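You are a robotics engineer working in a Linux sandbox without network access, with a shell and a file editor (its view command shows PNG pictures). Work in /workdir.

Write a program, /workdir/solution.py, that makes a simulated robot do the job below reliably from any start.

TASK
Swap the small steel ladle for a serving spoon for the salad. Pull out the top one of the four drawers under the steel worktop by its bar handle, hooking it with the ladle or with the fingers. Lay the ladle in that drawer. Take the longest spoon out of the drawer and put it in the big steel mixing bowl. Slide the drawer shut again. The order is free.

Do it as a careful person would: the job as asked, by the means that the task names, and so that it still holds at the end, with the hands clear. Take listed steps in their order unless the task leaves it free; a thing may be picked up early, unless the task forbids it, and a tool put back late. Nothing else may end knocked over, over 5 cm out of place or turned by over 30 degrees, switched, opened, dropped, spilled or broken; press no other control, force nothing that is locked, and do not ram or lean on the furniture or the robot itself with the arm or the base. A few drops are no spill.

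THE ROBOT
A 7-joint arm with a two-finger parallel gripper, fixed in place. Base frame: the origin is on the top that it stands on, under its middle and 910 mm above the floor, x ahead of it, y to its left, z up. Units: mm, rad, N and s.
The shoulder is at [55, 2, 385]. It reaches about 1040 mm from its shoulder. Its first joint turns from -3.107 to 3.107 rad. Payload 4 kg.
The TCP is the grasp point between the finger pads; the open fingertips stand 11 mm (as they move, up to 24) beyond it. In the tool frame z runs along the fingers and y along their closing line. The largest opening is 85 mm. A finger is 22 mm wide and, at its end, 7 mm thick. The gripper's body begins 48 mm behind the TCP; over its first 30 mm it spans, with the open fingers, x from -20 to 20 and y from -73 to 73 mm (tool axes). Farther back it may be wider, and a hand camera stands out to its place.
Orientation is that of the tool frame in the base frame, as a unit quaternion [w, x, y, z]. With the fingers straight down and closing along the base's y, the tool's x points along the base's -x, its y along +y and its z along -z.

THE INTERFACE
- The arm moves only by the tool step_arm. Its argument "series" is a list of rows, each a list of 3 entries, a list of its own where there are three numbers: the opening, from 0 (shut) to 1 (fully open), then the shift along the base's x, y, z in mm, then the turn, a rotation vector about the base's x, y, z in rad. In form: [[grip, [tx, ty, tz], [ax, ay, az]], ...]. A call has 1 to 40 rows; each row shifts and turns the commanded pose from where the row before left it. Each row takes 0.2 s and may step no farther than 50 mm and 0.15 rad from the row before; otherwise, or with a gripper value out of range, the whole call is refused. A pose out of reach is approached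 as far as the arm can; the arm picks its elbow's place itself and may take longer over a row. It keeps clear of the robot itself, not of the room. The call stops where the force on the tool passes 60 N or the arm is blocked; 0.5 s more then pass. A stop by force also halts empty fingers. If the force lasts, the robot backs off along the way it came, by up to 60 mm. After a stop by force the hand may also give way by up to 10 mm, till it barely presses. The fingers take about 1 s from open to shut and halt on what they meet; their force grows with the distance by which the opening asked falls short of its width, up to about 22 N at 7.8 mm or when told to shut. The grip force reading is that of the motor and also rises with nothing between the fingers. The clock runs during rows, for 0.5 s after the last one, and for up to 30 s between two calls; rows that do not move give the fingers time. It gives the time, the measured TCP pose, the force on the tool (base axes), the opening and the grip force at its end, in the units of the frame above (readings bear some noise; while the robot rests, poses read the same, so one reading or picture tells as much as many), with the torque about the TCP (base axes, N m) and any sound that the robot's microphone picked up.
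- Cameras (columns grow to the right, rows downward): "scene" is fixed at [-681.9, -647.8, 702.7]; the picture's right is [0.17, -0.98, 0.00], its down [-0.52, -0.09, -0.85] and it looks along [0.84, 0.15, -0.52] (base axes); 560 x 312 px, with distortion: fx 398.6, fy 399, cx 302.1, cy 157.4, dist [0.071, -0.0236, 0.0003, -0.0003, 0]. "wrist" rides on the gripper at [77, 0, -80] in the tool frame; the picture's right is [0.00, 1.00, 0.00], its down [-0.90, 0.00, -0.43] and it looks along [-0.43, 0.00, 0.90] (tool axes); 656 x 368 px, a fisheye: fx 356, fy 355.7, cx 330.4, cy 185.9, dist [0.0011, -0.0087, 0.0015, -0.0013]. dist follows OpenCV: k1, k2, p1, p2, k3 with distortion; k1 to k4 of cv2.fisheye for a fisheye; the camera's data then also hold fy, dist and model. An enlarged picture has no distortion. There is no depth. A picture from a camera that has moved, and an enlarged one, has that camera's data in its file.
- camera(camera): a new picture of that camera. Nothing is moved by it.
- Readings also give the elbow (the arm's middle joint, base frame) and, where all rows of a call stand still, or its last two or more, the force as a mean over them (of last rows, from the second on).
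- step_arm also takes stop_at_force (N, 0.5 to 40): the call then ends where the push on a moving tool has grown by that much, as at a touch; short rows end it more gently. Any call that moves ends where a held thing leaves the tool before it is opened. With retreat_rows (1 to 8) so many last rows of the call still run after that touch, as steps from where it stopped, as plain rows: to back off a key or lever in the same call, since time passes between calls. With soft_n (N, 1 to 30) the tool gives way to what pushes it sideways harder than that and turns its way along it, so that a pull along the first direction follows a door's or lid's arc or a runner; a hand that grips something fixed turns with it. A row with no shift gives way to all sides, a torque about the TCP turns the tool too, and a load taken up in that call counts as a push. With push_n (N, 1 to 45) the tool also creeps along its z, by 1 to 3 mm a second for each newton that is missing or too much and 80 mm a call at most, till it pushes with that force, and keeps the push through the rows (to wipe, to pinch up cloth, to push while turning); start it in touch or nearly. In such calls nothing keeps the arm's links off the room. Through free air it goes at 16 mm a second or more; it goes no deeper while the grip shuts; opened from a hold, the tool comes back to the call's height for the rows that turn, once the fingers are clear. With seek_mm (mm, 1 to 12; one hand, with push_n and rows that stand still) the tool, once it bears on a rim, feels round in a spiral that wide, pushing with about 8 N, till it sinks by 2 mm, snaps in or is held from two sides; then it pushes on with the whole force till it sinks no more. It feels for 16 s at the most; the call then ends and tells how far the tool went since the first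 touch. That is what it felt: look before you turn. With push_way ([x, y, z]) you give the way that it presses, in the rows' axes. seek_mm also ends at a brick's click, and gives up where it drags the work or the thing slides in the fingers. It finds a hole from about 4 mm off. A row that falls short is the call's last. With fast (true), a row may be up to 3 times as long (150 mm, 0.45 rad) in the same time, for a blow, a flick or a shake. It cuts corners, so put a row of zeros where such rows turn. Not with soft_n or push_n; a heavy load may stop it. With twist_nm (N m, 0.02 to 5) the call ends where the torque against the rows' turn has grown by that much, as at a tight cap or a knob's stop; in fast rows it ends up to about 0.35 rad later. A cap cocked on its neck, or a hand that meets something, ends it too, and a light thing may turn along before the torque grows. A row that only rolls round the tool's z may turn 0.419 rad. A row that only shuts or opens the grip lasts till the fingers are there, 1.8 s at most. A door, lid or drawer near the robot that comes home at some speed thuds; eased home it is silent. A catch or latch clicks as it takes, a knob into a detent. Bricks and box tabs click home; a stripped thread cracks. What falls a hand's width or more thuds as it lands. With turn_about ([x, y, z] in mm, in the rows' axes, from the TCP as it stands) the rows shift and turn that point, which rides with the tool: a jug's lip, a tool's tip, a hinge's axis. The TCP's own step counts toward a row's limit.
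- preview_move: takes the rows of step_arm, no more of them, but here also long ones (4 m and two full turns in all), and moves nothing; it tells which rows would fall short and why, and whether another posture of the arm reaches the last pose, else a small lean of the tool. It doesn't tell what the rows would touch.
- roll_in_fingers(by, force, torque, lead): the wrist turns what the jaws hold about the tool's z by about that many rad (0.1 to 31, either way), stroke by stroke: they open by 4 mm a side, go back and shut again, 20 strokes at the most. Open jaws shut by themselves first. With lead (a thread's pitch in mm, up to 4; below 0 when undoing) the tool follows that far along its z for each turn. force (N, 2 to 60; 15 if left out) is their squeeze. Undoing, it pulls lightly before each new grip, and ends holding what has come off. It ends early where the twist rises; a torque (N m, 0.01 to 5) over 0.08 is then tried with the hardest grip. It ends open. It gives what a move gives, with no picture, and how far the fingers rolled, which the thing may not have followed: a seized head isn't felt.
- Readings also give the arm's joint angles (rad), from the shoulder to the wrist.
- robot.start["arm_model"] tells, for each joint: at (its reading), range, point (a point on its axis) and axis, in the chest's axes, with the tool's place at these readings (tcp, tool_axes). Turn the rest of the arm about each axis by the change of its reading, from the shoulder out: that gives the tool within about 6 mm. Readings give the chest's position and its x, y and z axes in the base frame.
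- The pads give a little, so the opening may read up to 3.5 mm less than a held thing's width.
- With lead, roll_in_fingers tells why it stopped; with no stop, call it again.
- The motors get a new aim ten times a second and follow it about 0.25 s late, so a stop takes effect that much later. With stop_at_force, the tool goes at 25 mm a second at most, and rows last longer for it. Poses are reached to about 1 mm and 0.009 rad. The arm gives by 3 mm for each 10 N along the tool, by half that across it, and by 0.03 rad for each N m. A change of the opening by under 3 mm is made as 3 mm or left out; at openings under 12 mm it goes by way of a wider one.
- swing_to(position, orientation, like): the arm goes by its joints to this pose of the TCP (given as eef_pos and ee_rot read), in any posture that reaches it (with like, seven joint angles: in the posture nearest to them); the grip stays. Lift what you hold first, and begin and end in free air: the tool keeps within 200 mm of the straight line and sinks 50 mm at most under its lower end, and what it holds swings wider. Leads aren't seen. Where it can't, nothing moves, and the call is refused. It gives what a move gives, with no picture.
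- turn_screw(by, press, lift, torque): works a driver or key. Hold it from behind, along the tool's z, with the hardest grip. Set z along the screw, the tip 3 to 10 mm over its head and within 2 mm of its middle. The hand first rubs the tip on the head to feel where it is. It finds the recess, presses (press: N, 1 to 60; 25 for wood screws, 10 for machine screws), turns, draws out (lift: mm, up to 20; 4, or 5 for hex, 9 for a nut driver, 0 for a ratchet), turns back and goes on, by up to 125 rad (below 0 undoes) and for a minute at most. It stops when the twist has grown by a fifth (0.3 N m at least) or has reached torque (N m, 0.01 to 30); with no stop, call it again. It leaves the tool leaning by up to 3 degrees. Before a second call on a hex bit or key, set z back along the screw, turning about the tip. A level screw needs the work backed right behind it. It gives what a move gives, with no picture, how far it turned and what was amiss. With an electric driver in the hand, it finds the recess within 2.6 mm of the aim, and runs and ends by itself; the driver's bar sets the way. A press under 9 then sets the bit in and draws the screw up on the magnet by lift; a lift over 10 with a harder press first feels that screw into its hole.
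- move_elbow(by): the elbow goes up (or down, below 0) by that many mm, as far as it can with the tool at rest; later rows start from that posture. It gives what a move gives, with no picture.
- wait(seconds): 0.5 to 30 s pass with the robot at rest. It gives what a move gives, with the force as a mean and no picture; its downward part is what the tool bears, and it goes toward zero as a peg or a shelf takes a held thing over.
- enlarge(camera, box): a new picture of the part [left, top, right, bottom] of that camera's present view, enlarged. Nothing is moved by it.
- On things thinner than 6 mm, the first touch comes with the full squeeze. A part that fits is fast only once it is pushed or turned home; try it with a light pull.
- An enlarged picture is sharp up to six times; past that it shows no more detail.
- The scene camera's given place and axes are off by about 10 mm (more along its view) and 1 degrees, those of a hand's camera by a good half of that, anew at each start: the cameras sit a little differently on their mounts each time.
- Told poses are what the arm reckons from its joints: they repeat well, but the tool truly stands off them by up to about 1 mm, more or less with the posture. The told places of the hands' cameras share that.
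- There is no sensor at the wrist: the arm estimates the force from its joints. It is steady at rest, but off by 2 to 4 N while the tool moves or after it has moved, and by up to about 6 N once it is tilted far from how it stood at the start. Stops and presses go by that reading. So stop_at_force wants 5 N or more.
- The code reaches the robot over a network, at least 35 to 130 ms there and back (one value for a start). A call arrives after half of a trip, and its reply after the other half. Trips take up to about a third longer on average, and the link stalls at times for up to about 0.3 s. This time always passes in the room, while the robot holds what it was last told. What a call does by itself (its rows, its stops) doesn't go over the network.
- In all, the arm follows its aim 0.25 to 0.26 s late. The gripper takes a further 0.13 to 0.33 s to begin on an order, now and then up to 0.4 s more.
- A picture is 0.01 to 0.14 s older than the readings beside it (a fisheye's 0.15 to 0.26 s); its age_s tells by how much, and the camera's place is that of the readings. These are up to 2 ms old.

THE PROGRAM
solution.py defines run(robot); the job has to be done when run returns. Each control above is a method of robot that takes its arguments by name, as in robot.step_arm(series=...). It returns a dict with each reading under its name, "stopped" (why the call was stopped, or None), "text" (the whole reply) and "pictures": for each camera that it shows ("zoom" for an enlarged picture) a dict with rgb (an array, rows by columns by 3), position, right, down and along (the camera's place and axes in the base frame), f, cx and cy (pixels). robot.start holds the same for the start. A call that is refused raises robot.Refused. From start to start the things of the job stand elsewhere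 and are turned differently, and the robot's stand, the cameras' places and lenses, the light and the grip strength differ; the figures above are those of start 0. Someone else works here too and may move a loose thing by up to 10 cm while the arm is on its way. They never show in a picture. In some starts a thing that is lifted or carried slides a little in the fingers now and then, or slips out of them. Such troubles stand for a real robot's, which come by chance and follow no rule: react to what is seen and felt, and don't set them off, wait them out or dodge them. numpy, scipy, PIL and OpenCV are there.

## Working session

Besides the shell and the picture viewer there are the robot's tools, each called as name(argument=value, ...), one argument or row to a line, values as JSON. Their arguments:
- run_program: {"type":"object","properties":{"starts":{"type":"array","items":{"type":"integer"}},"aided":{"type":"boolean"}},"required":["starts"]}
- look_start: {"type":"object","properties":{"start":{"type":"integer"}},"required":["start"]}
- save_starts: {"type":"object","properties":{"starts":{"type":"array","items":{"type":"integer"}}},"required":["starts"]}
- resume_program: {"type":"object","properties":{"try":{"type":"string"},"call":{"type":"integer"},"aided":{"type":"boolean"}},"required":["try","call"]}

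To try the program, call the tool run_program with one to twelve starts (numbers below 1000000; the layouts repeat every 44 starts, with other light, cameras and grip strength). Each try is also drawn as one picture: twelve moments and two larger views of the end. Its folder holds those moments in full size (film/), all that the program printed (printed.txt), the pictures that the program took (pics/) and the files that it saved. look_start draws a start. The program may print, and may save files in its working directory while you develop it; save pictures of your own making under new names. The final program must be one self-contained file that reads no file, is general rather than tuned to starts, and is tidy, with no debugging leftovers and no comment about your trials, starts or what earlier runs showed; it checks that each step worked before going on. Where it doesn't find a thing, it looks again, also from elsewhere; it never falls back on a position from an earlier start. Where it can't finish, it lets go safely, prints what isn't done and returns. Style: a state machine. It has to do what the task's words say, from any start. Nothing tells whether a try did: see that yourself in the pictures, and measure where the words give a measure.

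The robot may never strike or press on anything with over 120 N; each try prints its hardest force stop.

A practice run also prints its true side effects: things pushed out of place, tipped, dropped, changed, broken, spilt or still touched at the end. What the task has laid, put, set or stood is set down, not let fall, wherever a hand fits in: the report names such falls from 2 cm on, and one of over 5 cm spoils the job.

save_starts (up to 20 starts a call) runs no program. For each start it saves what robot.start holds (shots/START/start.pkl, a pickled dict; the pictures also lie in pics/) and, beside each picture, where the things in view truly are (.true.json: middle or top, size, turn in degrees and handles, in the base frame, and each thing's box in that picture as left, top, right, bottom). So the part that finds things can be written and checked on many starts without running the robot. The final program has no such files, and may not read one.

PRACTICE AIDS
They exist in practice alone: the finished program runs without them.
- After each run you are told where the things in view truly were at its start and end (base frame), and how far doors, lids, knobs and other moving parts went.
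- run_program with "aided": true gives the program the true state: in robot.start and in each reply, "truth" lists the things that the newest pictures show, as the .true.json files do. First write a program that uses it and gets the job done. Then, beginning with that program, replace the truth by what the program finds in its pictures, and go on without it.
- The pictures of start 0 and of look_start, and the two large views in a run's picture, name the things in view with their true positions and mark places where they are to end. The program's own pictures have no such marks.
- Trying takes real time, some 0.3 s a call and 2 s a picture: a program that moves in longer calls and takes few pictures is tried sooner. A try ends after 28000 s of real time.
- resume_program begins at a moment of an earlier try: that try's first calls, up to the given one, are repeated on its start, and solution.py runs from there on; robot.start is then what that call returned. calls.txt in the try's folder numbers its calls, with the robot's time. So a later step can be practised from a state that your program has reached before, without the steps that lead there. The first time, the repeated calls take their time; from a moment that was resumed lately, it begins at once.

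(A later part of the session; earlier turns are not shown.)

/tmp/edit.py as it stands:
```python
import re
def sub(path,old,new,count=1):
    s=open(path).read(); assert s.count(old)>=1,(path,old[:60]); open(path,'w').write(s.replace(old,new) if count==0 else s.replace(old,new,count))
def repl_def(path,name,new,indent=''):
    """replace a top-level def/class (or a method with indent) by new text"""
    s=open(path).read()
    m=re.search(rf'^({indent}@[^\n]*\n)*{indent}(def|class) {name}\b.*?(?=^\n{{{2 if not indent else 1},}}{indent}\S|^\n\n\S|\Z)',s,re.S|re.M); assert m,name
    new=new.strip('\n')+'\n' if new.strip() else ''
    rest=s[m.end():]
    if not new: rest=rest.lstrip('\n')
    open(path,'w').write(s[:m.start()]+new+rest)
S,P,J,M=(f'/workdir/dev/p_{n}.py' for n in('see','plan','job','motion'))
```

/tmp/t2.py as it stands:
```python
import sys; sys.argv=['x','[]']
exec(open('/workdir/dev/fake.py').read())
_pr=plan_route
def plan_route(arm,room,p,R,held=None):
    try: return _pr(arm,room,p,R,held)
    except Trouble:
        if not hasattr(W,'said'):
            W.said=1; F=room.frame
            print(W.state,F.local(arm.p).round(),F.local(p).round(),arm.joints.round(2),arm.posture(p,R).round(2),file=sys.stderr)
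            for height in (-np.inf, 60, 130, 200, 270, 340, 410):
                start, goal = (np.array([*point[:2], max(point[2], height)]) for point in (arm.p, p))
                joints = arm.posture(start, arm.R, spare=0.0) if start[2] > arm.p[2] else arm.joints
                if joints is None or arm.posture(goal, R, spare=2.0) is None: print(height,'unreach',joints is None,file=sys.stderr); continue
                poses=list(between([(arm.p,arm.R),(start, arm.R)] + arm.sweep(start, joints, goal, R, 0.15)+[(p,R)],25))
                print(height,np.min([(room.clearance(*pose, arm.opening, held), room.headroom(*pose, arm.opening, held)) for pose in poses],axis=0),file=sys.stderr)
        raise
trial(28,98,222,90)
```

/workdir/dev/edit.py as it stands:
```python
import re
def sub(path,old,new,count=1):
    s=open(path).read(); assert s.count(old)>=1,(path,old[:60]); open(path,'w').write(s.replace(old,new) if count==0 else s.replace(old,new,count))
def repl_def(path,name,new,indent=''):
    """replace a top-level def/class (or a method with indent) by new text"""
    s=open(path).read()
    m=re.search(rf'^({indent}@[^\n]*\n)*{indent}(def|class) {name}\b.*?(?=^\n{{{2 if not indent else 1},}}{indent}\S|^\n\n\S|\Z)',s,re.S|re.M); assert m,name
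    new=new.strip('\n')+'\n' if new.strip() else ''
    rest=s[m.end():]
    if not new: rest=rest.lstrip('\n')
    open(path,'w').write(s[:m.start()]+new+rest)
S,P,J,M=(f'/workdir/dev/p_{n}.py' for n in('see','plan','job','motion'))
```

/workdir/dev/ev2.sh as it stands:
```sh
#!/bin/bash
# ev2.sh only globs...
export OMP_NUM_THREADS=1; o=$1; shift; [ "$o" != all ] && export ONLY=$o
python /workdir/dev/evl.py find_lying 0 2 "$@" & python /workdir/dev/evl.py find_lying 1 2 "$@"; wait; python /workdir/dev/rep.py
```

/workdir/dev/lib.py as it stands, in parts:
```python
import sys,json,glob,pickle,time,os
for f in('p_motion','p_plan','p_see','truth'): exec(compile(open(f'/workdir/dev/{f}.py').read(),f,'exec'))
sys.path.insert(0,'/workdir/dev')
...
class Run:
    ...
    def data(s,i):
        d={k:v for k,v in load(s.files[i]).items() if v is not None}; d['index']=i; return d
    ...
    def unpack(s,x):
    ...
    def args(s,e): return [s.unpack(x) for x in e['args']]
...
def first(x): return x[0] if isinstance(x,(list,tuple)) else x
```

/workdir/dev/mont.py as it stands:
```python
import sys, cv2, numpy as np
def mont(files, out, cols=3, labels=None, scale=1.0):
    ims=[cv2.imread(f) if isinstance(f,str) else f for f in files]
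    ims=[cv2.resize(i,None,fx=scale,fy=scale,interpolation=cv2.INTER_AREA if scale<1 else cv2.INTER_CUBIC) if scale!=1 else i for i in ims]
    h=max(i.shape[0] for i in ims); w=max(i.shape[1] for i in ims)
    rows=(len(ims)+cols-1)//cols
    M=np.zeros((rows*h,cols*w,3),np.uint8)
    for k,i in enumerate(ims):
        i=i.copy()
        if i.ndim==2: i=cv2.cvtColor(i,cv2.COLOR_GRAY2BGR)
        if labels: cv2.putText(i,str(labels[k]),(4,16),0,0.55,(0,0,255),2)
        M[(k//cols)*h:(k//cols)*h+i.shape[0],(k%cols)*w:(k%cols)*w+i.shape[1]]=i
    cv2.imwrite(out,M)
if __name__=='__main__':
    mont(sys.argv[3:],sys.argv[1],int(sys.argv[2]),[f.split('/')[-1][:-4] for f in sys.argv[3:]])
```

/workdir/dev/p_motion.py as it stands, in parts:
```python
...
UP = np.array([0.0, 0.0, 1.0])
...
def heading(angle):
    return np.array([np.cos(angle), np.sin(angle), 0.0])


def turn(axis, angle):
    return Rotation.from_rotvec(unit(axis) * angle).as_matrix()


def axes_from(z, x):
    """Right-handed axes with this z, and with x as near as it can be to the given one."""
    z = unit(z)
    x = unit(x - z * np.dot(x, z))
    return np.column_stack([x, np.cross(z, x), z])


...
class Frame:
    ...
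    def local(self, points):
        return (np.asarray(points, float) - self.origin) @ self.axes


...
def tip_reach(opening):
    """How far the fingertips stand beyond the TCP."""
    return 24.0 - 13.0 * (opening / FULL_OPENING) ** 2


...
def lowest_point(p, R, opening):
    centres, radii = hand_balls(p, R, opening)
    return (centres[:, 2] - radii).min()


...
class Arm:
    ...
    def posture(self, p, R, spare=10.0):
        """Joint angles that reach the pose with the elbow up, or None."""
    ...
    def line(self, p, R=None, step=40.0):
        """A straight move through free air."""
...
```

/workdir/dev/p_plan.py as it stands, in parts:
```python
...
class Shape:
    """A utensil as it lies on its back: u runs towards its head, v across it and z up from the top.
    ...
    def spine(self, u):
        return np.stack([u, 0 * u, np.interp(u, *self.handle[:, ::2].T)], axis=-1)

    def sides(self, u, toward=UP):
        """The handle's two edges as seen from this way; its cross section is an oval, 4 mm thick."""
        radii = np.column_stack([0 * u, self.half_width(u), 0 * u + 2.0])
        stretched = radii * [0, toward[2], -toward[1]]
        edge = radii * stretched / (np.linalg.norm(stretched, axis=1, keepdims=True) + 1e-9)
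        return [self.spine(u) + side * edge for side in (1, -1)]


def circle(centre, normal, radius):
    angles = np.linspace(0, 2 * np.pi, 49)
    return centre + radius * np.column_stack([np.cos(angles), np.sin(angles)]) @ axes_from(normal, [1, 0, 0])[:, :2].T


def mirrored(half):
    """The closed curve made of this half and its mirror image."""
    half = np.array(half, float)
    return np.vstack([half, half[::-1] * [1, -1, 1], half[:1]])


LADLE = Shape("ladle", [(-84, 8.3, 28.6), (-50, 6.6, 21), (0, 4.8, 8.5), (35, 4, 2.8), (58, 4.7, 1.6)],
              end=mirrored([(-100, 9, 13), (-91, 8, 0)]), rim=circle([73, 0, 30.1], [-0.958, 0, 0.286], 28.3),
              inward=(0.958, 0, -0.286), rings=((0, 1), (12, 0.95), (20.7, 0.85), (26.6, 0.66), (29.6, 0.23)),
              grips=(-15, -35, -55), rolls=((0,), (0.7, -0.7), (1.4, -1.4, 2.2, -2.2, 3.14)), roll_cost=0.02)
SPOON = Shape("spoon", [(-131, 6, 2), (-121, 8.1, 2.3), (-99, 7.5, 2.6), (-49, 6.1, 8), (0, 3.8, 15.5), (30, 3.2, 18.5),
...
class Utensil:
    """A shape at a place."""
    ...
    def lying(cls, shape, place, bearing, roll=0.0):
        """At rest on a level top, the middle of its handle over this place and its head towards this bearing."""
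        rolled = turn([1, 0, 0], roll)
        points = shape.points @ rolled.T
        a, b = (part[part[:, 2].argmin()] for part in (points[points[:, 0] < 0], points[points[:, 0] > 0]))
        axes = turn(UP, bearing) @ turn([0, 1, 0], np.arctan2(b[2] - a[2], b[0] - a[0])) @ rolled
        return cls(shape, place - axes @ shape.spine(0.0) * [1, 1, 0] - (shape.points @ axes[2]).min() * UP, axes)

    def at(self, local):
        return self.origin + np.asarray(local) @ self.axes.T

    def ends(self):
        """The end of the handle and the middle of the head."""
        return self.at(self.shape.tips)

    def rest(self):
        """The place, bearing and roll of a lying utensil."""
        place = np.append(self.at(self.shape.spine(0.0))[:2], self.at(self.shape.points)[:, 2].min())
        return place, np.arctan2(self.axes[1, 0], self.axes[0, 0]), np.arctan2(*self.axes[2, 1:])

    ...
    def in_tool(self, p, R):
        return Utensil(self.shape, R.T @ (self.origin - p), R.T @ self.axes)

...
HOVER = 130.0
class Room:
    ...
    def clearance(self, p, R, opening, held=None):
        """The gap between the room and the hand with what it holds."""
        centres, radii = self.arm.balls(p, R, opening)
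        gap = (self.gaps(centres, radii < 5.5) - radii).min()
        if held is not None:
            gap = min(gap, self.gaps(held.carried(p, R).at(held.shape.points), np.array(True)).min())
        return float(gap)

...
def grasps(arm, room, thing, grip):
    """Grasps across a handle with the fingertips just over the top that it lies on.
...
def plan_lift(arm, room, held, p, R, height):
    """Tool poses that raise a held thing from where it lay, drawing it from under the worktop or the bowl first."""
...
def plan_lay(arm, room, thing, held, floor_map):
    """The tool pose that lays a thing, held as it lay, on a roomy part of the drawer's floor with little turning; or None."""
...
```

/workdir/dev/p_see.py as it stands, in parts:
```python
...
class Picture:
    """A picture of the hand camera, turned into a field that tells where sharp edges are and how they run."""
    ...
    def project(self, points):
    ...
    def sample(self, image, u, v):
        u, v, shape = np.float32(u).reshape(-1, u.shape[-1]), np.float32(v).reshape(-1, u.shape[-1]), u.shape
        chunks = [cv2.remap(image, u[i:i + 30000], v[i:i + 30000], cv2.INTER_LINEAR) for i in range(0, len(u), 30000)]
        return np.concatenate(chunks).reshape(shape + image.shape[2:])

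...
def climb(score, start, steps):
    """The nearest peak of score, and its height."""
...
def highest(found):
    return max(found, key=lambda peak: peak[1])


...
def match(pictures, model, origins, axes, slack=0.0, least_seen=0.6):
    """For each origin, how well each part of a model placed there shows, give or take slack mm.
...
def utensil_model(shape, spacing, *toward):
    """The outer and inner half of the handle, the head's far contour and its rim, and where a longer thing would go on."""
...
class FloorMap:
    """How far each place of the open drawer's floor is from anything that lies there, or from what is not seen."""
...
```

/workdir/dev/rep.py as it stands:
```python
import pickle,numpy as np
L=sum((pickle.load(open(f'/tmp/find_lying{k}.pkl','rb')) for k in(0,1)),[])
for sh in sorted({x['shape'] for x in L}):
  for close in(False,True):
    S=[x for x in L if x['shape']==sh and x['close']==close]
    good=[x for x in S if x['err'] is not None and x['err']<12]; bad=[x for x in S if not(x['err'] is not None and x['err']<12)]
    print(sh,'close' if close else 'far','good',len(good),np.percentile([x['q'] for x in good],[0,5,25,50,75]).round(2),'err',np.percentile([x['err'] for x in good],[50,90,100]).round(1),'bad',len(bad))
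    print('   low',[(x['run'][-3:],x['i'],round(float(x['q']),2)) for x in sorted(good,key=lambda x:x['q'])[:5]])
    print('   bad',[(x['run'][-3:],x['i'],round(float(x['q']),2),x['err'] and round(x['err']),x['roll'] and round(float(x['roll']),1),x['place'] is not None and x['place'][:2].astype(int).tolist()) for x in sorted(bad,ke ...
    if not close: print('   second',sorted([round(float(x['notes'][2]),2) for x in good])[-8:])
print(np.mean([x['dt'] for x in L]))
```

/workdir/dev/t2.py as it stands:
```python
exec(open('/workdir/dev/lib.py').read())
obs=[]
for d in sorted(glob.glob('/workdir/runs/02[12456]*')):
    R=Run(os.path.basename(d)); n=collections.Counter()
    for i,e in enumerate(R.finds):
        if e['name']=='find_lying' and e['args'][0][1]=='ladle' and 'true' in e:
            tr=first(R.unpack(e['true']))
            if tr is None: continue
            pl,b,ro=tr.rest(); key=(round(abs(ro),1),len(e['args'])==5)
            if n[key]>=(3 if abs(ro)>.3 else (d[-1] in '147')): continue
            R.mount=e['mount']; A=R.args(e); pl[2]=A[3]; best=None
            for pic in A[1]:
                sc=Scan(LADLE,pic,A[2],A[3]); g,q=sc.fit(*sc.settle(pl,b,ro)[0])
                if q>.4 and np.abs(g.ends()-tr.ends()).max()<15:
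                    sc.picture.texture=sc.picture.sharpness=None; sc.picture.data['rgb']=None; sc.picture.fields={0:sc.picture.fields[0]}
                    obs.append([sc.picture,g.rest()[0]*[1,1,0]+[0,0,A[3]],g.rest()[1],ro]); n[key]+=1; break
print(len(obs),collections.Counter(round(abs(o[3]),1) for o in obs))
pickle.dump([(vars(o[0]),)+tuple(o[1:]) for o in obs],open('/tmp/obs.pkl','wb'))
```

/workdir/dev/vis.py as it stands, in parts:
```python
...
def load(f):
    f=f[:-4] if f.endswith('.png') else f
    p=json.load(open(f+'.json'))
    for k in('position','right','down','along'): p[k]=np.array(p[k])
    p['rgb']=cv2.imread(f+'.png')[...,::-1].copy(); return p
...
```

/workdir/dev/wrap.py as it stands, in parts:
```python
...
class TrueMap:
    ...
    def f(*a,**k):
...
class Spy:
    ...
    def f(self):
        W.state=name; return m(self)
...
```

View /workdir/dev/m.png

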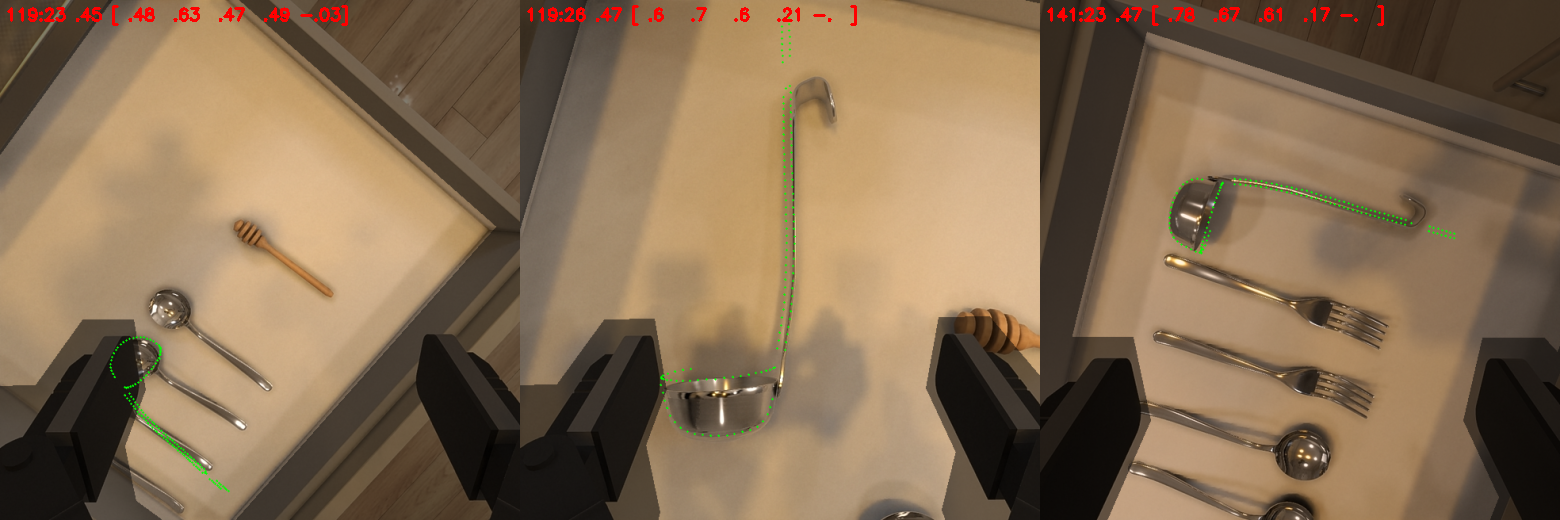

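```bash
cd /workdir/dev; export OMP_NUM_THREADS=1; timeout 400 python seeit2.py 320:23 320:25 320:26 320:28 312:21 312:24; sed -n '120,136p' ../runs/027_start312/spy.txt | cut -c1-230
```

```text
320:23 0.39 -1.32 [-0.02 -0.03  1.  ] (np.float64(-1.64), [[-2.0, -6.0, 6.0], [-1.0, 3.0, -2.0]])
320:25 0.42 -1.32 [-0.02  0.01  1.  ] (np.float64(-1.64), [[-2.0, -5.0, 5.0], [-1.0, 1.0, -2.0]])
320:26 0.42 -1.62 [ 0.06 -0.43  0.9 ] (np.float64(-1.64), [[1.0, -3.0, 0.0], [1.0, -2.0, 0.0]])
320:28 0.39 0.01 [ 0.17 -0.04  0.99] (np.float64(-1.64), [[152.0, -299.0, 19.0], [-17.0, -136.0, -1.0]])
312:21 0.7 -0.0 [-0.18  0.02  0.98] (np.float64(0.0), [[-0.0, 1.0, 0.0], [0.0, -1.0, 0.0]])
312:24 0.59 0.65 [-0.17 -0.06  0.98] (np.float64(0.61), [[0.0, -4.0, -0.0], [0.0, 3.0, -0.0]])
120 take_ladle swing_to {'position': [578.75, -592.96, 245.35], 'orientation': [0.1, 0.88, -0.4, 0.23], 'like': [-0.85, 0.95, 0.0, 0.99, 0.0, 0.69, -0.0]} -> t277.6 [578.0, -593.8, 245.4] F[-1.3, -0.9, 1.0] o85.1 q[-0.86, 0.96, 0.
121 take_ladle wait {'seconds': 0.5} -> t278.6 [578.2, -593.6, 245.3] F[-1.3, -0.9, 1.0] o85.1 q[-0.86, 0.96, 0.0, 0.98, -0.01, 0.7, 0.01] ['mean force: [-1.29, -0.88, 0.99]']
122 take_ladle enlarge {'camera': 'wrist', 'box': [144, 0, 512, 368]} pic 24
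123 take_ladle swing_to {'position': [594.38, -591.63, 181.51], 'orientation': [0.06, 0.91, -0.3, 0.29], 'like': [-0.92, 1.04, 0.0, 1.06, -0.46, 0.53, 0.62]} -> t286.4 [594.3, -591.7, 181.8] F[-0.2, -0.4, 0.5] o85.1 q[-0.92, 1.04,
124 take_ladle swing_to {'position': [570.55, -622.72, 125.02], 'orientation': [0.09, 0.9, -0.25, 0.33], 'like': [-0.99, 1.13, 0.0, 1.14, -0.92, 0.36, 1.23]} -> t289.0 [570.9, -622.2, 124.9] F[-1.0, -0.6, 2.0] o85.1 q[-0.99, 1.13,
125 take_ladle step_arm {'n': 1, 'd': [0, 0, 0], 'g': 0.42} -> t290.8 [570.9, -622.4, 125.4] F[-0.2, -1.3, 0.6] o36.3 q[-0.99, 1.13, 0.0, 1.14, -0.94, 0.36, 1.25] ['mean force: [-0.38, -1.15, 0.86]']
126 take_ladle step_arm {'n': 5, 'd': [38.0, -24.0, -54.0], 'g': 0.42} -> t292.3 [608.9, -646.1, 70.6] F[-1.1, -1.9, -0.7] o36.3 q[-0.92, 1.31, 0.1, 0.89, -0.9, 0.42, 1.11] ['mean force: [-0.87, -1.7, -0.42]']
127 take_ladle step_arm {'stop_at_force': 8.0, 'n': 14, 'd': [33.0, -20.0, -45.0], 'g': 0.42} -> t295.7 [642.0, -666.2, 25.3] F[0.0, -2.0, 1.2] o36.3 q[-0.89, 1.51, 0.22, 0.55, -0.86, 0.54, 0.92] ['mean force: [0.26, -1.31, 1.3]']
128 take_ladle step_arm {'n': 1, 'd': [0, 0, 0], 'g': 0.0} -> t297.2 [642.2, -666.4, 26.1] F[-2.0, -1.8, 3.2] o0.0 q[-0.89, 1.51, 0.22, 0.55, -0.86, 0.54, 0.92] ['mean force: [-1.23, -1.98, 2.29]']
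129 take_ladle step_arm {'n': 7, 'd': [-0.0, 0.0, 34.0], 'g': 0.0} -> t299.2 [641.8, -666.5, 60.3] F[-0.2, -2.2, -0.1] o0.0 q[-0.88, 1.44, 0.22, 0.6, -0.84, 0.56, 0.9] ['mean force: [-0.07, -2.09, 0.17]']
130 take_ladle step_arm {'n': 6, 'd': [-49.0, 30.0, 69.0], 'g': 0.0} -> t301.0 [592.6, -636.8, 129.3] F[0.4, -1.0, 1.4] o0.0 q[-0.93, 1.17, 0.11, 1.01, -0.91, 0.45, 1.13] ['mean force: [0.19, -0.71, 0.96]']
131 take_ladle step_arm {'n': 1, 'd': [0, 0, 0], 'g': 1.0} -> t303.0 [592.7, -636.8, 129.1] F[0.3, -0.9, 1.4] o85.1 q[-0.93, 1.18, 0.11, 1.01, -0.91, 0.45, 1.13] ['mean force: [0.35, -0.93, 1.4]']
132 take_ladle swing_to {'position': [199.76, -569.4, 209.88], 'orientation': [0.04, 0.95, -0.28, 0.15], 'like': [-1.46, 0.72, 0.0, 1.54, -0.37, 0.72, 1.14]} -> t305.6 [199.7, -569.1, 210.5] F[-1.1, -2.5, 0.1] o85.1 q[-1.46, 0.72,
133 take_ladle wait {'seconds': 0.5} -> t306.7 [200.2, -569.4, 210.4] F[-1.0, -2.6, 0.0] o85.1 q[-1.46, 0.72, 0.0, 1.53, -0.37, 0.73, 1.13] ['mean force: [-1.05, -2.61, 0.0]']
134 take_ladle enlarge {'camera': 'wrist', 'box': [144, 0, 512, 368]} pic 25
135 take_ladle swing_to {'position': [278.83, -660.91, 211.44], 'orientation': [0.05, 0.93, -0.33, 0.15], 'like': [-1.34, 0.92, 0.0, 1.08, -0.26, 0.91, 0.8]} -> t309.0 [279.1, -661.3, 211.5] F[-0.8, -1.4, 0.7] o85.1 q[-1.33, 0.93,
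136 take_ladle swing_to {'position': [362.06, -716.78, 209.88], 'orientation': [0.06, 0.91, -0.39, 0.14], 'like': [-1.22, 1.13, 0.0, 0.63, -0.14, 1.09, 0.47]} -> t310.9 [362.4, -716.6, 210.6] F[0.6, 0.6, 0.5] o85.1 q[-1.22, 1.13, 
```

View /workdir/dev/m.png

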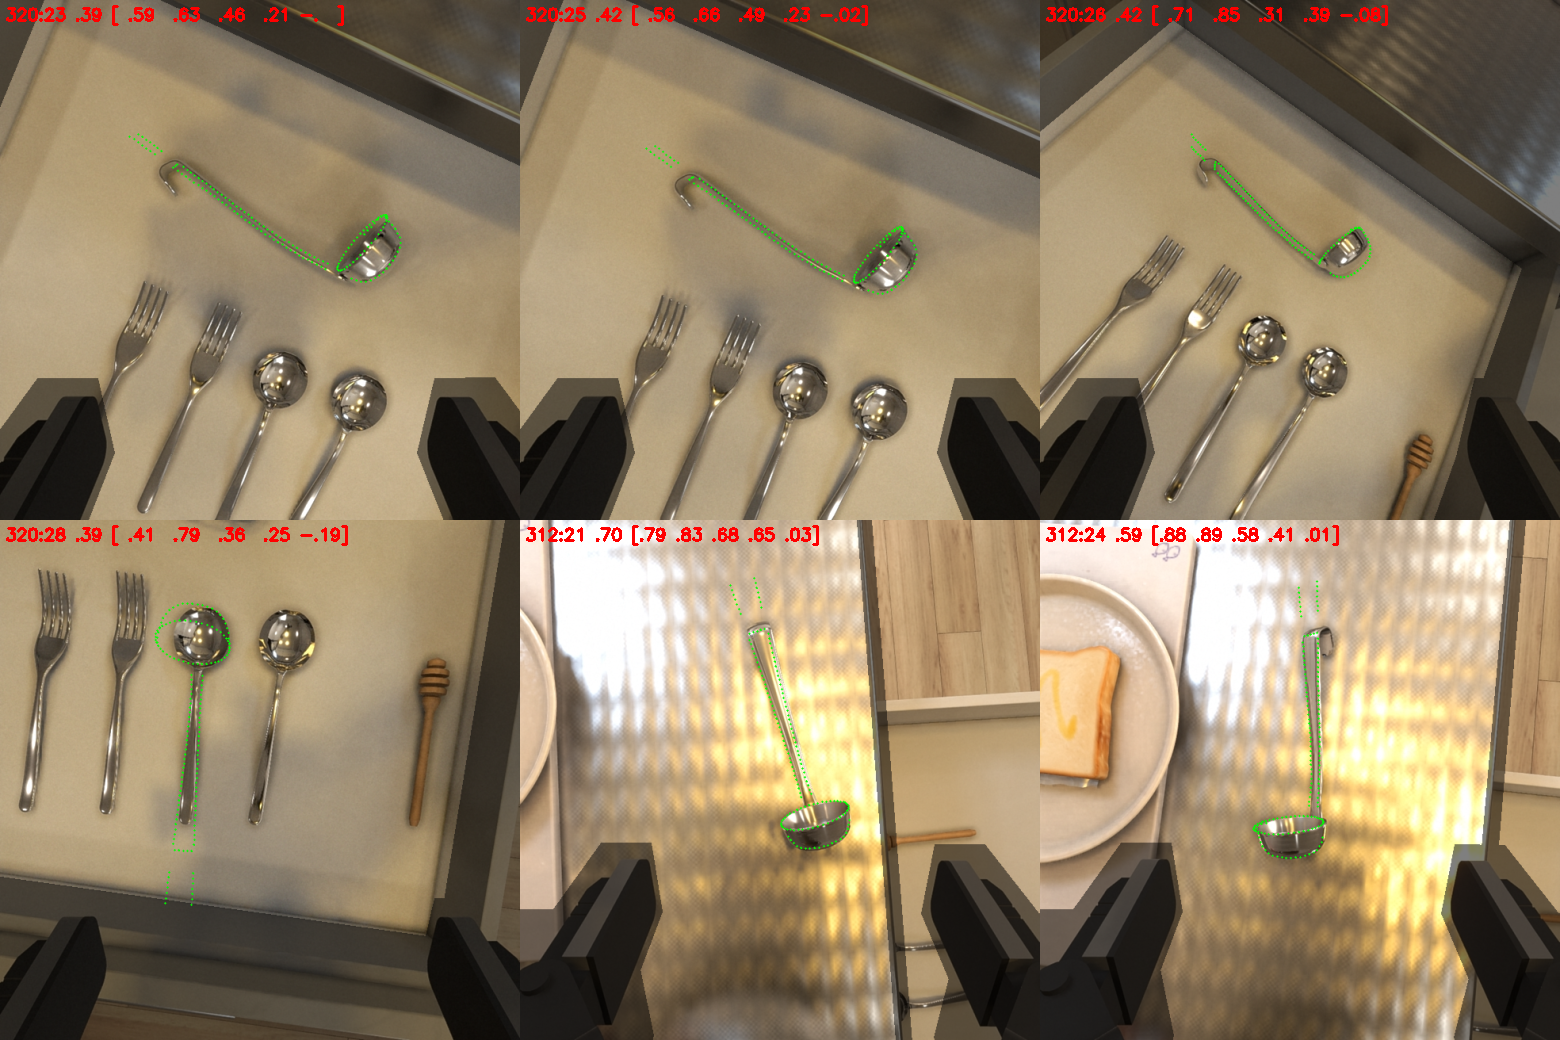

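```bash
cd /workdir/dev; export OMP_NUM_THREADS=1; cat > t1.py <<'E'
exec(open('/workdir/dev/lib.py').read())
c=collections.Counter()
for i in range(44):
    for cam in('scene','wrist'):
        for t in json.load(open(f'/workdir/shots/{i}/pics/000_{cam}.true.json'))['things']:
            if t['name']=='sauce ladle': c[tuple(t['size'])]+=1
print(c,t)
R=Run('start312'); e=R.finds[24]; R.mount=e['mount']; A=R.args(e); room=A[2]; arm=R.arm; th=first(R.unpack(e['got'])); F=room.frame
fm=FloorMap(*R.args(R.finds[22])); print(F.local(arm.shoulder).round(),F.local(th.ends()).round(),arm.upper,arm.fore,arm.hand, room.pulled,F.local(room.bowl.top).round())
for p,Rr in itertools.islice(grasps(arm,room,th,-15),8):
    held=th.in_tool(p,Rr); lift=plan_lift(arm,room,held,p,Rr,110); lay=plan_lay(arm,room,th,held,fm)
    print('   ',((p+12*Rr[:,2]-th.origin)@th.axes).round(),(Rr[:,2]@F.axes).round(2),bool(lift),bool(lay))
way=heading(th.rest()[1])
for u in (20,0,-15,-35,-55):
  out=[]
  for pitch,roll,cs in itertools.product(np.arange(-72,73,4),np.arange(-44,45,4),(1,-1)):
    Rr=axes_from(turn(way,np.radians(roll))@turn(np.cross(UP,way),np.radians(pitch))@-UP,way*cs)
    p=th.at(LADLE.spine(float(u)))-12*Rr[:,2]
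    lowest=min(lowest_point(p,Rr,o) for o in (20,8)); p=p+Rr[:,2]*(1.5-lowest)/Rr[2,2]
    d=np.linalg.norm(p-arm.hand*Rr[:,2]-arm.shoulder)-arm.upper-arm.fore
    if d<-4:
        deepest=max(np.dot(th.at(side[0])-p,Rr[:,2]) for side in LADLE.sides(np.array([float(u)])))
        q=arm.posture(p,Rr,4); qh=arm.posture(p-HOVER*Rr[:,2],Rr,4)
        out.append((int(pitch),int(roll),cs,round(d),round(tip_reach(8)-4.5-deepest,1),round(room.clearance(p,Rr,36)),q is not None and q[4:].round(1).tolist(),qh is not None and qh[4:].round(1).tolist()))
  ok=[o for o in out if o[4]>0 and o[5]>4]
  print(u,len(out),len(ok),[tuple(map(lambda v:v if isinstance(v,(list,bool)) else float(v),o)) for o in sorted(ok,key=lambda o:abs(o[0])+2*abs(o[1]))[:4]])
E
timeout 500 python t1.py
```

```text
Counter({(201.0, 56.0, 59.0): 88}) {'name': 'steel mixing bowl', 'centre': [221.0, 329.0, 63.0], 'size': [260.0, 256.0, 125.0], 'yaw': -66.0, 'tilt': 0, 'foot_top_z': [0.0, 125.0], 'box': [510, -179, 718, 75]}
[-659.  161.  385.] [[345. 188.  28.]
 [188. 187.  28.]] 420.7709353080367 314.4382133265612 309.5005492725336 357.5910239605396 [-129.  158.  126.]
20 448 0 []
0 396 0 []
-15 346 24 [(44.0, 0.0, 1.0, -12.0, 2.3, 19.0, False, False), (44.0, 0.0, -1.0, -12.0, 2.3, 27.0, [0.0, 0.4, -0.0], False), (48.0, 0.0, 1.0, -24.0, 2.4, 10.0, False, False), (48.0, 0.0, -1.0, -24.0, 2.4, 24.0, False, False)]
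-35 259 39 [(52.0, 0.0, -1.0, -10.0, 8.8, 22.0, False, False), (56.0, 0.0, -1.0, -17.0, 9.7, 19.0, False, False), (52.0, -4.0, -1.0, -10.0, 7.7, 20.0, False, False), (52.0, 4.0, -1.0, -10.0, 8.2, 20.0, False, False)]
-55 134 0 []
```

```bash
cd /workdir/dev; export OMP_NUM_THREADS=1; cat > t1.py <<'E'
exec(open('/workdir/dev/lib.py').read())
n=0
for d in sorted(glob.glob('/workdir/runs/0[12]*/finds.pkl')):
    R=Run(d.split('/')[3]); n+=1
    for name in ('sauce ladle','steel mixing bowl'):
        last=None
        for p in R.pics:
            t=p['T'].get(name)
            if t is None: continue
            c=np.array(t['centre'])
            if last is not None and c[2]>0 and last[0][2]>0 and np.linalg.norm(c-last[0])>15 and c[2]<70:
                print(R.name[-3:],name[:3],p['state'][:9],((c-last[0])@R.F.axes)[:2].round().astype(int).tolist(),int((t['yaw']-last[1]+180)%360-180),t['tilt'],'r',int(np.hypot(*(c-R.arm.shoulder)[:2])),end=' | ')
            last=c,t['yaw']
print(n)
ims=[]
for a in ('119:26','320:23','141:23','172:23'):
    r,i=a.split(':'); R=Run('start'+r); e=R.finds[int(i)]; R.mount=e['mount']; A=R.args(e); th=first(R.unpack(e['true'])); p=A[1][0]
    us,zs=np.meshgrid(np.arange(-115,115,.16),np.arange(70,-12,-.16)); P=th.at(np.dstack([us,0*us,zs]))
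    im=p.sample(p.data['rgb'][...,::-1].copy(),*p.project(P))
    for u in range(-110,111,10): cv2.line(im,(int((u+115)/.16),0),(int((u+115)/.16),999),(0,160,0) if u%50 else (0,0,255),1)
    for z in range(-10,70,10): cv2.line(im,(0,int((70-z)/.16)),(9999,int((70-z)/.16)),(0,160,0) if z%50 else (0,0,255),1)
    ims.append(im)
cv2.imwrite('m.png',np.vstack(ims[:3]))
E
timeout 500 python t1.py
```

```text
t68 sau take_ladl [-25, -70] -29 40 r 493 | t72 sau take_ladl [56, -7] 11 35 r 954 | 100 sau take_ladl [12, -43] -7 56 r 382 | 102 ste unlatch [-95, 32] 0 0 r 718 | t93 sau take_ladl [85, 42] -18 35 r 813 | t99 sau take_ladl [-56, 27] -7 40 r 579 | 108 sau take_ladl [-81, 6] -18 56 r 651 | 119 sau take_ladl [88, 49] -3 35 r 850 | 120 sau take_ladl [66, 49] 20 163 r 841 | 121 sau take_ladl [-47, -11] -3 5 r 658 | 124 ste unlatch [-11, 94] 0 0 r 468 | 141 sau take_ladl [-59, 5] -5 40 r 757 | 172 sau take_ladl [-76, 1] 12 89 r 726 | 172 ste take_ladl [-17, 2] 34 0 r 444 | 181 sau take_ladl [46, 24] -13 56 r 774 | 179 sau take_ladl [76, 10] 19 51 r 764 | 186 ste unlatch [-49, -9] 0 0 r 769 | 206 sau take_ladl [-45, 4] 7 51 r 606 | 310 sau take_ladl [21, 12] -1 0 r 694 | 312 sau take_ladl [41, 86] -10 35 r 920 | 314 sau take_ladl [-47, 92] -10 51 r 773 | 320 sau take_ladl [-92, 39] 12 40 r 493 | 72
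```

View /workdir/dev/m.png

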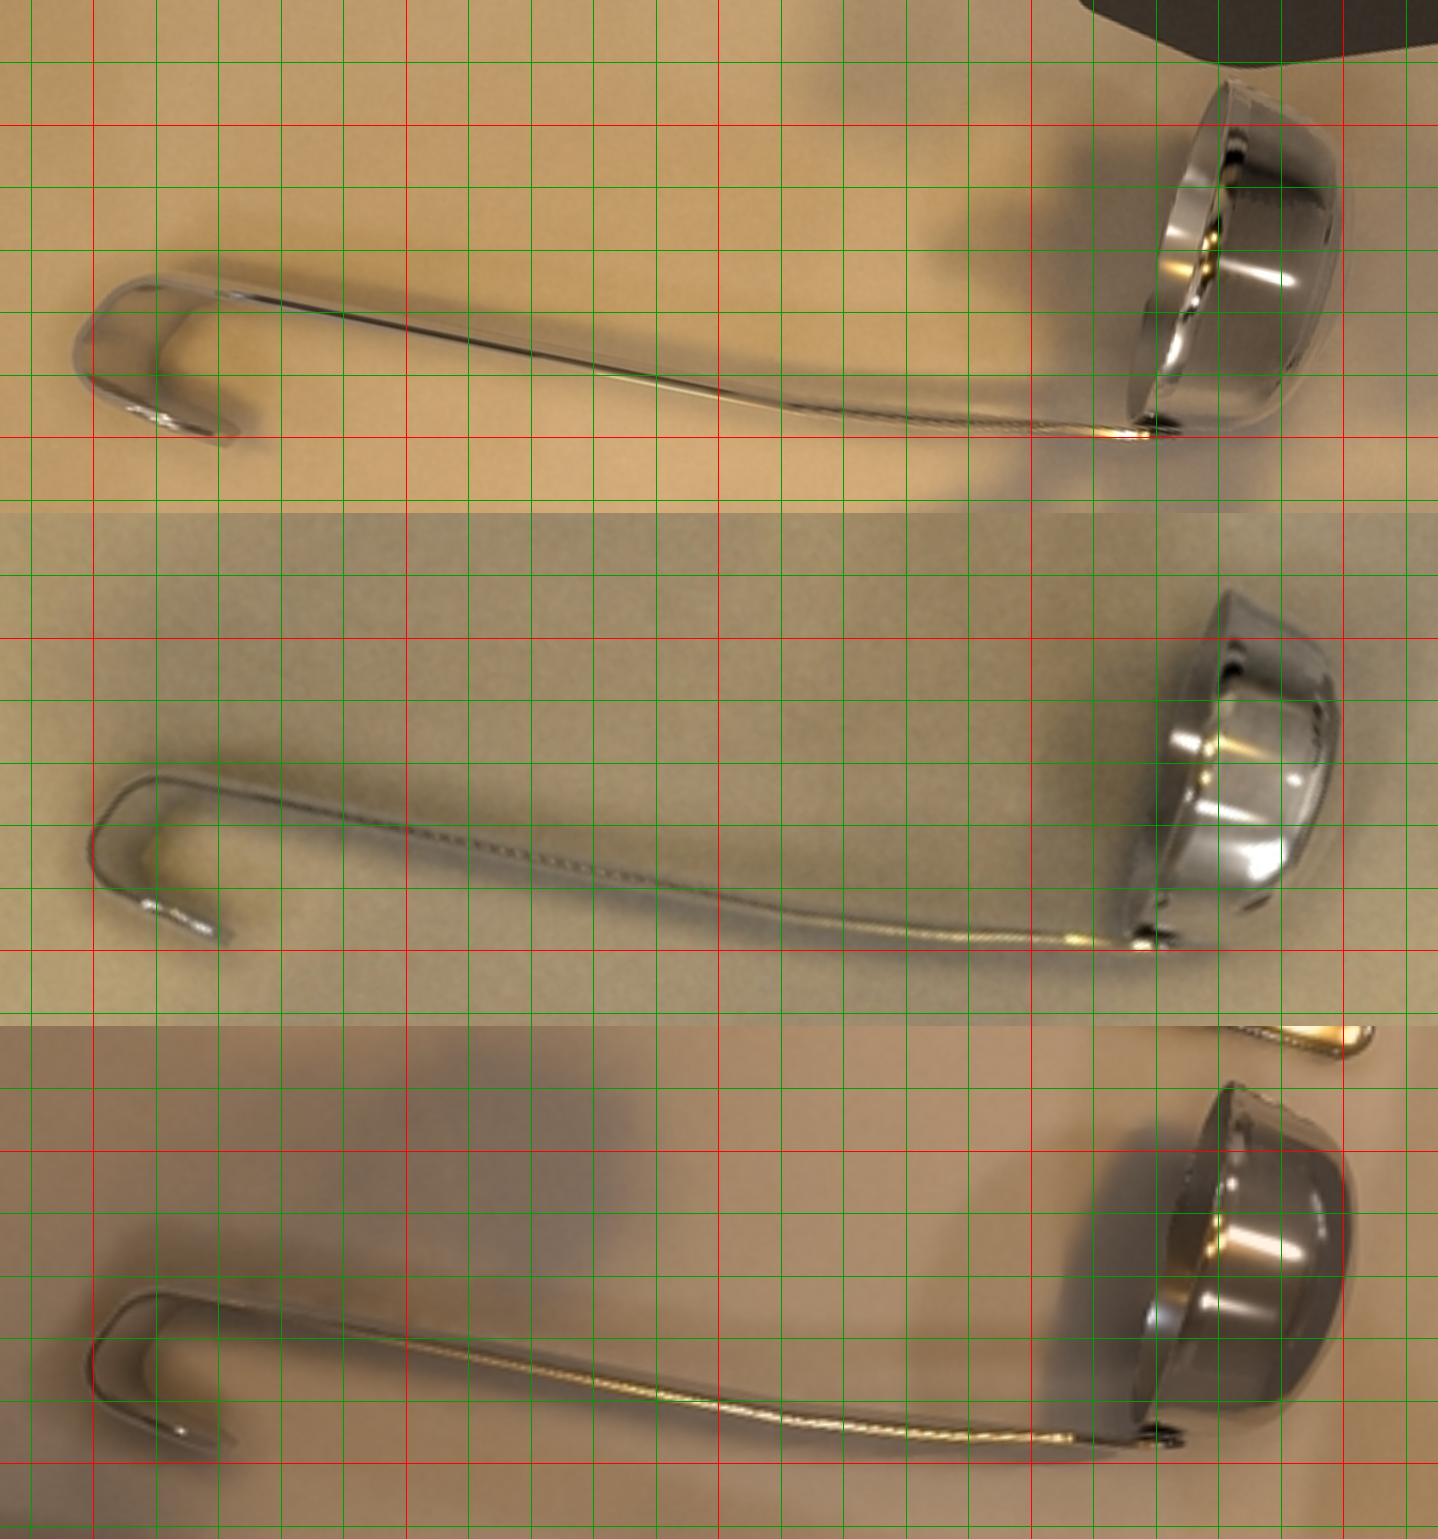

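```bash
cd /workdir/dev; export OMP_NUM_THREADS=1; sed -i "s/02\[12456\]/02[124567]/; s/sc.picture.fields={0:sc.picture.fields\[0\]}/sc.picture.fields={0:sc.picture.fields[0].astype(np.float16)}/; s/if q>.4 /if q>.36 /" t2.py; timeout 280 python t2.py; cat > t3.py <<'E'
exec(open('/workdir/dev/lib.py').read().replace("compile(open(f'/workdir/dev/{f}.py').read()","compile(open(f'/workdir/dev/{f}.py').read().replace('0 * u + 2.0','0 * u + TH')"))
TH=1.2
hook=int(sys.argv[1]); obs=[]
for v,*r in pickle.load(open('/tmp/obs.pkl','rb')):
    p=Picture.__new__(Picture); vars(p).update(v); p.fields={0:np.float32(p.fields[0])}; obs.append([p,*r])
def shape(x):
    tilt=x[3]; inward=np.array([np.cos(tilt),0,-np.sin(tilt)])
    handle=[(-90,x[9],27.6),(-50,x[10],19.4),(10,x[11],6.4),(36,x[12],2.7),(62,x[13],1.2)]
    if hook: handle=[(-97,x[9],23.5)]+handle
    return Shape('ladle',handle,end=mirrored([(-100, 9, 16), (-78, 8, 0)]),rim=circle([x[0],0,x[1]],-inward,x[2]),inward=inward,
      rings=((0,1),(x[4]*.4,x[5]),(x[4]*.7,x[6]),(x[4]*.9,x[7]),(x[4],x[8])),grips=(),rolls=(),roll_cost=0)
def parts(p,sh,g,slack=1.): return match([p],functools.partial(utensil_model.__wrapped__,sh,4.),g.origin,g.axes,slack)[0]
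x=np.array([74,29.7,28.4,.28,24.8,.92,.83,.6,.15, 9,6.8,4.6,4.2,4.7])
steps=np.array([1,1,.7,.04,1.5,.03,.03,.05,.08, .6,.6,.6,.6,.6])
rolled=np.array([0 if abs(o[3])<.3 else 1 if abs(o[3])<1.3 else 2 for o in obs])
for it in range(4):
    sh=shape(x); G=[]; slack=1.
    for o in obs:
        p,pl,b,ro=o; f=lambda y:Utensil.lying(sh,pl+[y[0],y[1],0],b+y[2],ro+.1*np.tanh(y[3]))
        m=functools.partial(utensil_model,sh,4.)
        def r(y,s): g=f(y); return match([p],m,g.origin,g.axes,s)[0,:4].mean()
        y,q=highest(climb(lambda y:r(y,1.),climb(lambda y:r(y,2.),[*(heading(b)*d)[:2],0,0],[1.5,1.5,.01,.5])[0],[1,1,.01,.3]) for d in ((-4,0,4) if it==0 else (0,)))
        G.append(f(y)); o[1]=pl+[y[0],y[1],0]; o[2]=b+y[2]
    Pp=np.array([parts(o[0],sh,g) for o,g in zip(obs,G)]); print(*[Pp[rolled==k].mean(0)[:4].round(3) for k in range(3)],flush=True)
    for blk in (np.arange(9),np.arange(9,14)):
        def sc(z):
            y=x.copy(); y[blk]=z; sh=shape(y); v=np.array([parts(o[0],sh,g,slack)[:4].mean() for o,g in zip(obs,G)]); return np.mean([v[rolled==k].mean() for k in range(3)])*10
        x[blk],q=climb(sc,x[blk],steps[blk])
    print(x.round(2).tolist(),round(q,3),flush=True)
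E
(timeout 290 python t3.py 0 > /tmp/h0.txt & timeout 290 python t3.py 1 > /tmp/h1.txt; wait); cat /tmp/h0.txt; echo; cat /tmp/h1.txt
```

```text
128 Counter({np.float64(0.0): 46, np.float64(1.6): 19, np.float64(0.6): 18, np.float64(1.0): 15, np.float64(0.7): 15, np.float64(0.9): 8, np.float64(0.1): 4, np.float64(2.8): 3})
Traceback (most recent call last):
  File "/workdir/dev/t3.py", line 1, in <module>
    exec(open('/workdir/dev/lib.py').read().replace("compile(open(f'/workdir/dev/{f}.py').read()","compile(open(f'/workdir/dev/{f}.py').read().replace('0 * u + 2.0','0 * u + TH')"))
    ~~~~^^^^^^^^^^^^^^^^^^^^^^^^^^^^^^^^^^^^^^^^^^^^^^^^^^^^^^^^^^^^^^^^^^^^^^^^^^^^^^^^^^^^^^^^^^^^^^^^^^^^^^^^^^^^^^^^^^^^^^^^^^^^^^^^^^^^^^^^^^^^^^^^^^^^^^^^^^^^^^^^^^^^^^^^^^^^^
  File "<string>", line 2, in <module>
  File "p_plan", line 47, in <module>
  File "p_plan", line 18, in __init__
    for o in obs:
                ^
  File "p_plan", line 30, in sides
Traceback (most recent call last):
NameError: name 'TH' is not defined
  File "/workdir/dev/t3.py", line 1, in <module>
    exec(open('/workdir/dev/lib.py').read().replace("compile(open(f'/workdir/dev/{f}.py').read()","compile(open(f'/workdir/dev/{f}.py').read().replace('0 * u + 2.0','0 * u + TH')"))
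    ~~~~^^^^^^^^^^^^^^^^^^^^^^^^^^^^^^^^^^^^^^^^^^^^^^^^^^^^^^^^^^^^^^^^^^^^^^^^^^^^^^^^^^^^^^^^^^^^^^^^^^^^^^^^^^^^^^^^^^^^^^^^^^^^^^^^^^^^^^^^^^^^^^^^^^^^^^^^^^^^^^^^^^^^^^^^^^^^^
  File "<string>", line 2, in <module>
  File "p_plan", line 47, in <module>
  File "p_plan", line 18, in __init__
    for o in obs:
                ^
  File "p_plan", line 30, in sides
NameError: name 'TH' is not defined
```

```bash
cd /workdir/dev; export OMP_NUM_THREADS=1; ls -la /tmp/obs.pkl; sed -i '1i TH=1.2' t3.py; (timeout 560 python t3.py 0 > /tmp/h0.txt 2>&1 & timeout 560 python t3.py 1 > /tmp/h1.txt 2>&1; wait); cat /tmp/h0.txt; echo; cat /tmp/h1.txt
```

```text
-rw-r--r-- 1 agent agent 330608522 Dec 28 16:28 /tmp/obs.pkl

[0.716 0.874 0.527 0.468] [0.714 0.871 0.42  0.495] [0.66  0.793 0.616 0.443]
[73.73, 29.63, 28.33, 0.28, 25.35, 0.93, 0.84, 0.66, 0.22, 9.92, 6.59, 4.97, 4.43, 5.15] 6.398
[0.73  0.885 0.587 0.486] [0.719 0.867 0.481 0.504] [0.659 0.799 0.584 0.434]
[73.64, 29.71, 28.33, 0.27, 25.59, 0.94, 0.84, 0.69, 0.28, 10.0, 6.64, 5.07, 4.49, 5.15] 6.459
[0.727 0.887 0.608 0.504] [0.72  0.866 0.503 0.508] [0.655 0.803 0.572 0.41 ]
[73.56, 29.8, 28.35, 0.28, 25.75, 0.94, 0.85, 0.7, 0.3, 10.0, 6.64, 5.07, 4.49, 5.15] 6.479
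[0.724 0.889 0.608 0.533] [0.72  0.865 0.516 0.51 ] [0.655 0.801 0.557 0.412]
[73.51, 29.86, 28.32, 0.28, 26.03, 0.94, 0.85, 0.72, 0.33, 9.98, 6.71, 5.11, 4.55, 5.16] 6.499
```

```bash
cd /workdir/dev; export OMP_NUM_THREADS=1; timeout 560 python t3.py 0
```

```text
[0.792 0.877 0.458 0.543] [0.776 0.866 0.418 0.498] [0.71  0.804 0.609 0.441]
[73.9, 29.71, 28.2, 0.28, 24.46, 0.94, 0.87, 0.76, 0.66, 9.43, 6.72, 4.87, 4.31, 5.17] 6.62
[0.793 0.886 0.627 0.548] [0.776 0.861 0.551 0.513] [0.705 0.805 0.531 0.433]
[73.78, 29.78, 28.25, 0.28, 24.9, 0.95, 0.88, 0.75, 0.65, 9.5, 6.76, 4.96, 4.41, 5.19] 6.71
[0.794 0.888 0.653 0.552] [0.776 0.859 0.565 0.516] [0.699 0.803 0.528 0.42 ]
[73.7, 29.81, 28.23, 0.28, 25.1, 0.95, 0.88, 0.76, 0.66, 9.43, 6.78, 5.02, 4.46, 5.2] 6.714
[0.794 0.887 0.661 0.556] [0.776 0.859 0.568 0.519] [0.699 0.807 0.519 0.417]
[73.66, 29.85, 28.22, 0.28, 25.21, 0.96, 0.88, 0.76, 0.66, 9.43, 6.78, 5.02, 4.46, 5.2] 6.72
```

```bash
cd /workdir/dev; export OMP_NUM_THREADS=1; rm /tmp/obs.pkl; python - <<'E'
exec(open('edit.py').read())
s=open(P).read(); a=s.index('LADLE = Shape('); b=s.index('              grips=(-15')
s=s[:a]+'''LADLE = Shape("ladle", [(-90, 9.4, 27.6), (-50, 6.8, 19.4), (10, 5, 6.4), (36, 4.4, 2.7), (62, 5.2, 1.2)],
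              end=mirrored([(-100, 9, 16), (-78, 8, 0)]), rim=circle([73.7, 0, 29.8], [-0.961, 0, 0.276], 28.3),
              inward=(0.961, 0, -0.276), rings=((0, 1), (10, 0.95), (17, 0.87), (22, 0.75), (24.4, 0.62)),
'''+s[b:]
open(P,'w').write(s)
sub(P,"0 * u + 2.0","0 * u + 1.25"); sub(P,"an oval, 4 mm thick","an oval, 2.5 mm thick")
E
timeout 570 ./ev2.sh all '027*' '025_start1[457]*' '022_start119'
```

```text
ladle far good 33 [0.48 0.51 0.59 0.63 0.66] err [2.5 4.1 8.9] bad 2
   low [('119', 22, 0.48), ('141', 26, 0.5), ('153', 23, 0.51), ('312', 4, 0.54), ('153', 4, 0.55)]
   bad [('320', 26, 0.43, 20, -0.4, [-31, -71]), ('119', 23, 0.41, None, 2.2, [-166, -253])]
   second [0.34, 0.35, 0.37, 0.37, 0.38, 0.38, 0.39, 0.39]
ladle close good 54 [0.46 0.53 0.59 0.62 0.65] err [2.1 3.5 6.6] bad 0
   low [('153', 22, 0.46), ('320', 23, 0.46), ('174', 19, 0.53), ('153', 6, 0.53), ('174', 20, 0.54)]
   bad []
spoon far good 24 [0.44 0.45 0.58 0.65 0.7 ] err [2.  4.9 9. ] bad 0
   low [('177', 20, 0.44), ('177', 14, 0.45), ('313', 12, 0.48), ('357', 12, 0.55), ('320', 12, 0.56)]
   bad []
   second [0.31, 0.31, 0.32, 0.33, 0.33, 0.33, 0.33, 0.35]
spoon close good 33 [0.51 0.55 0.61 0.66 0.69] err [ 2.8  7.5 11.4] bad 0
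   low [('312', 15, 0.51), ('177', 23, 0.51), ('177', 22, 0.58), ('177', 24, 0.59), ('315', 13, 0.59)]
   bad []
3.060609120212189
```

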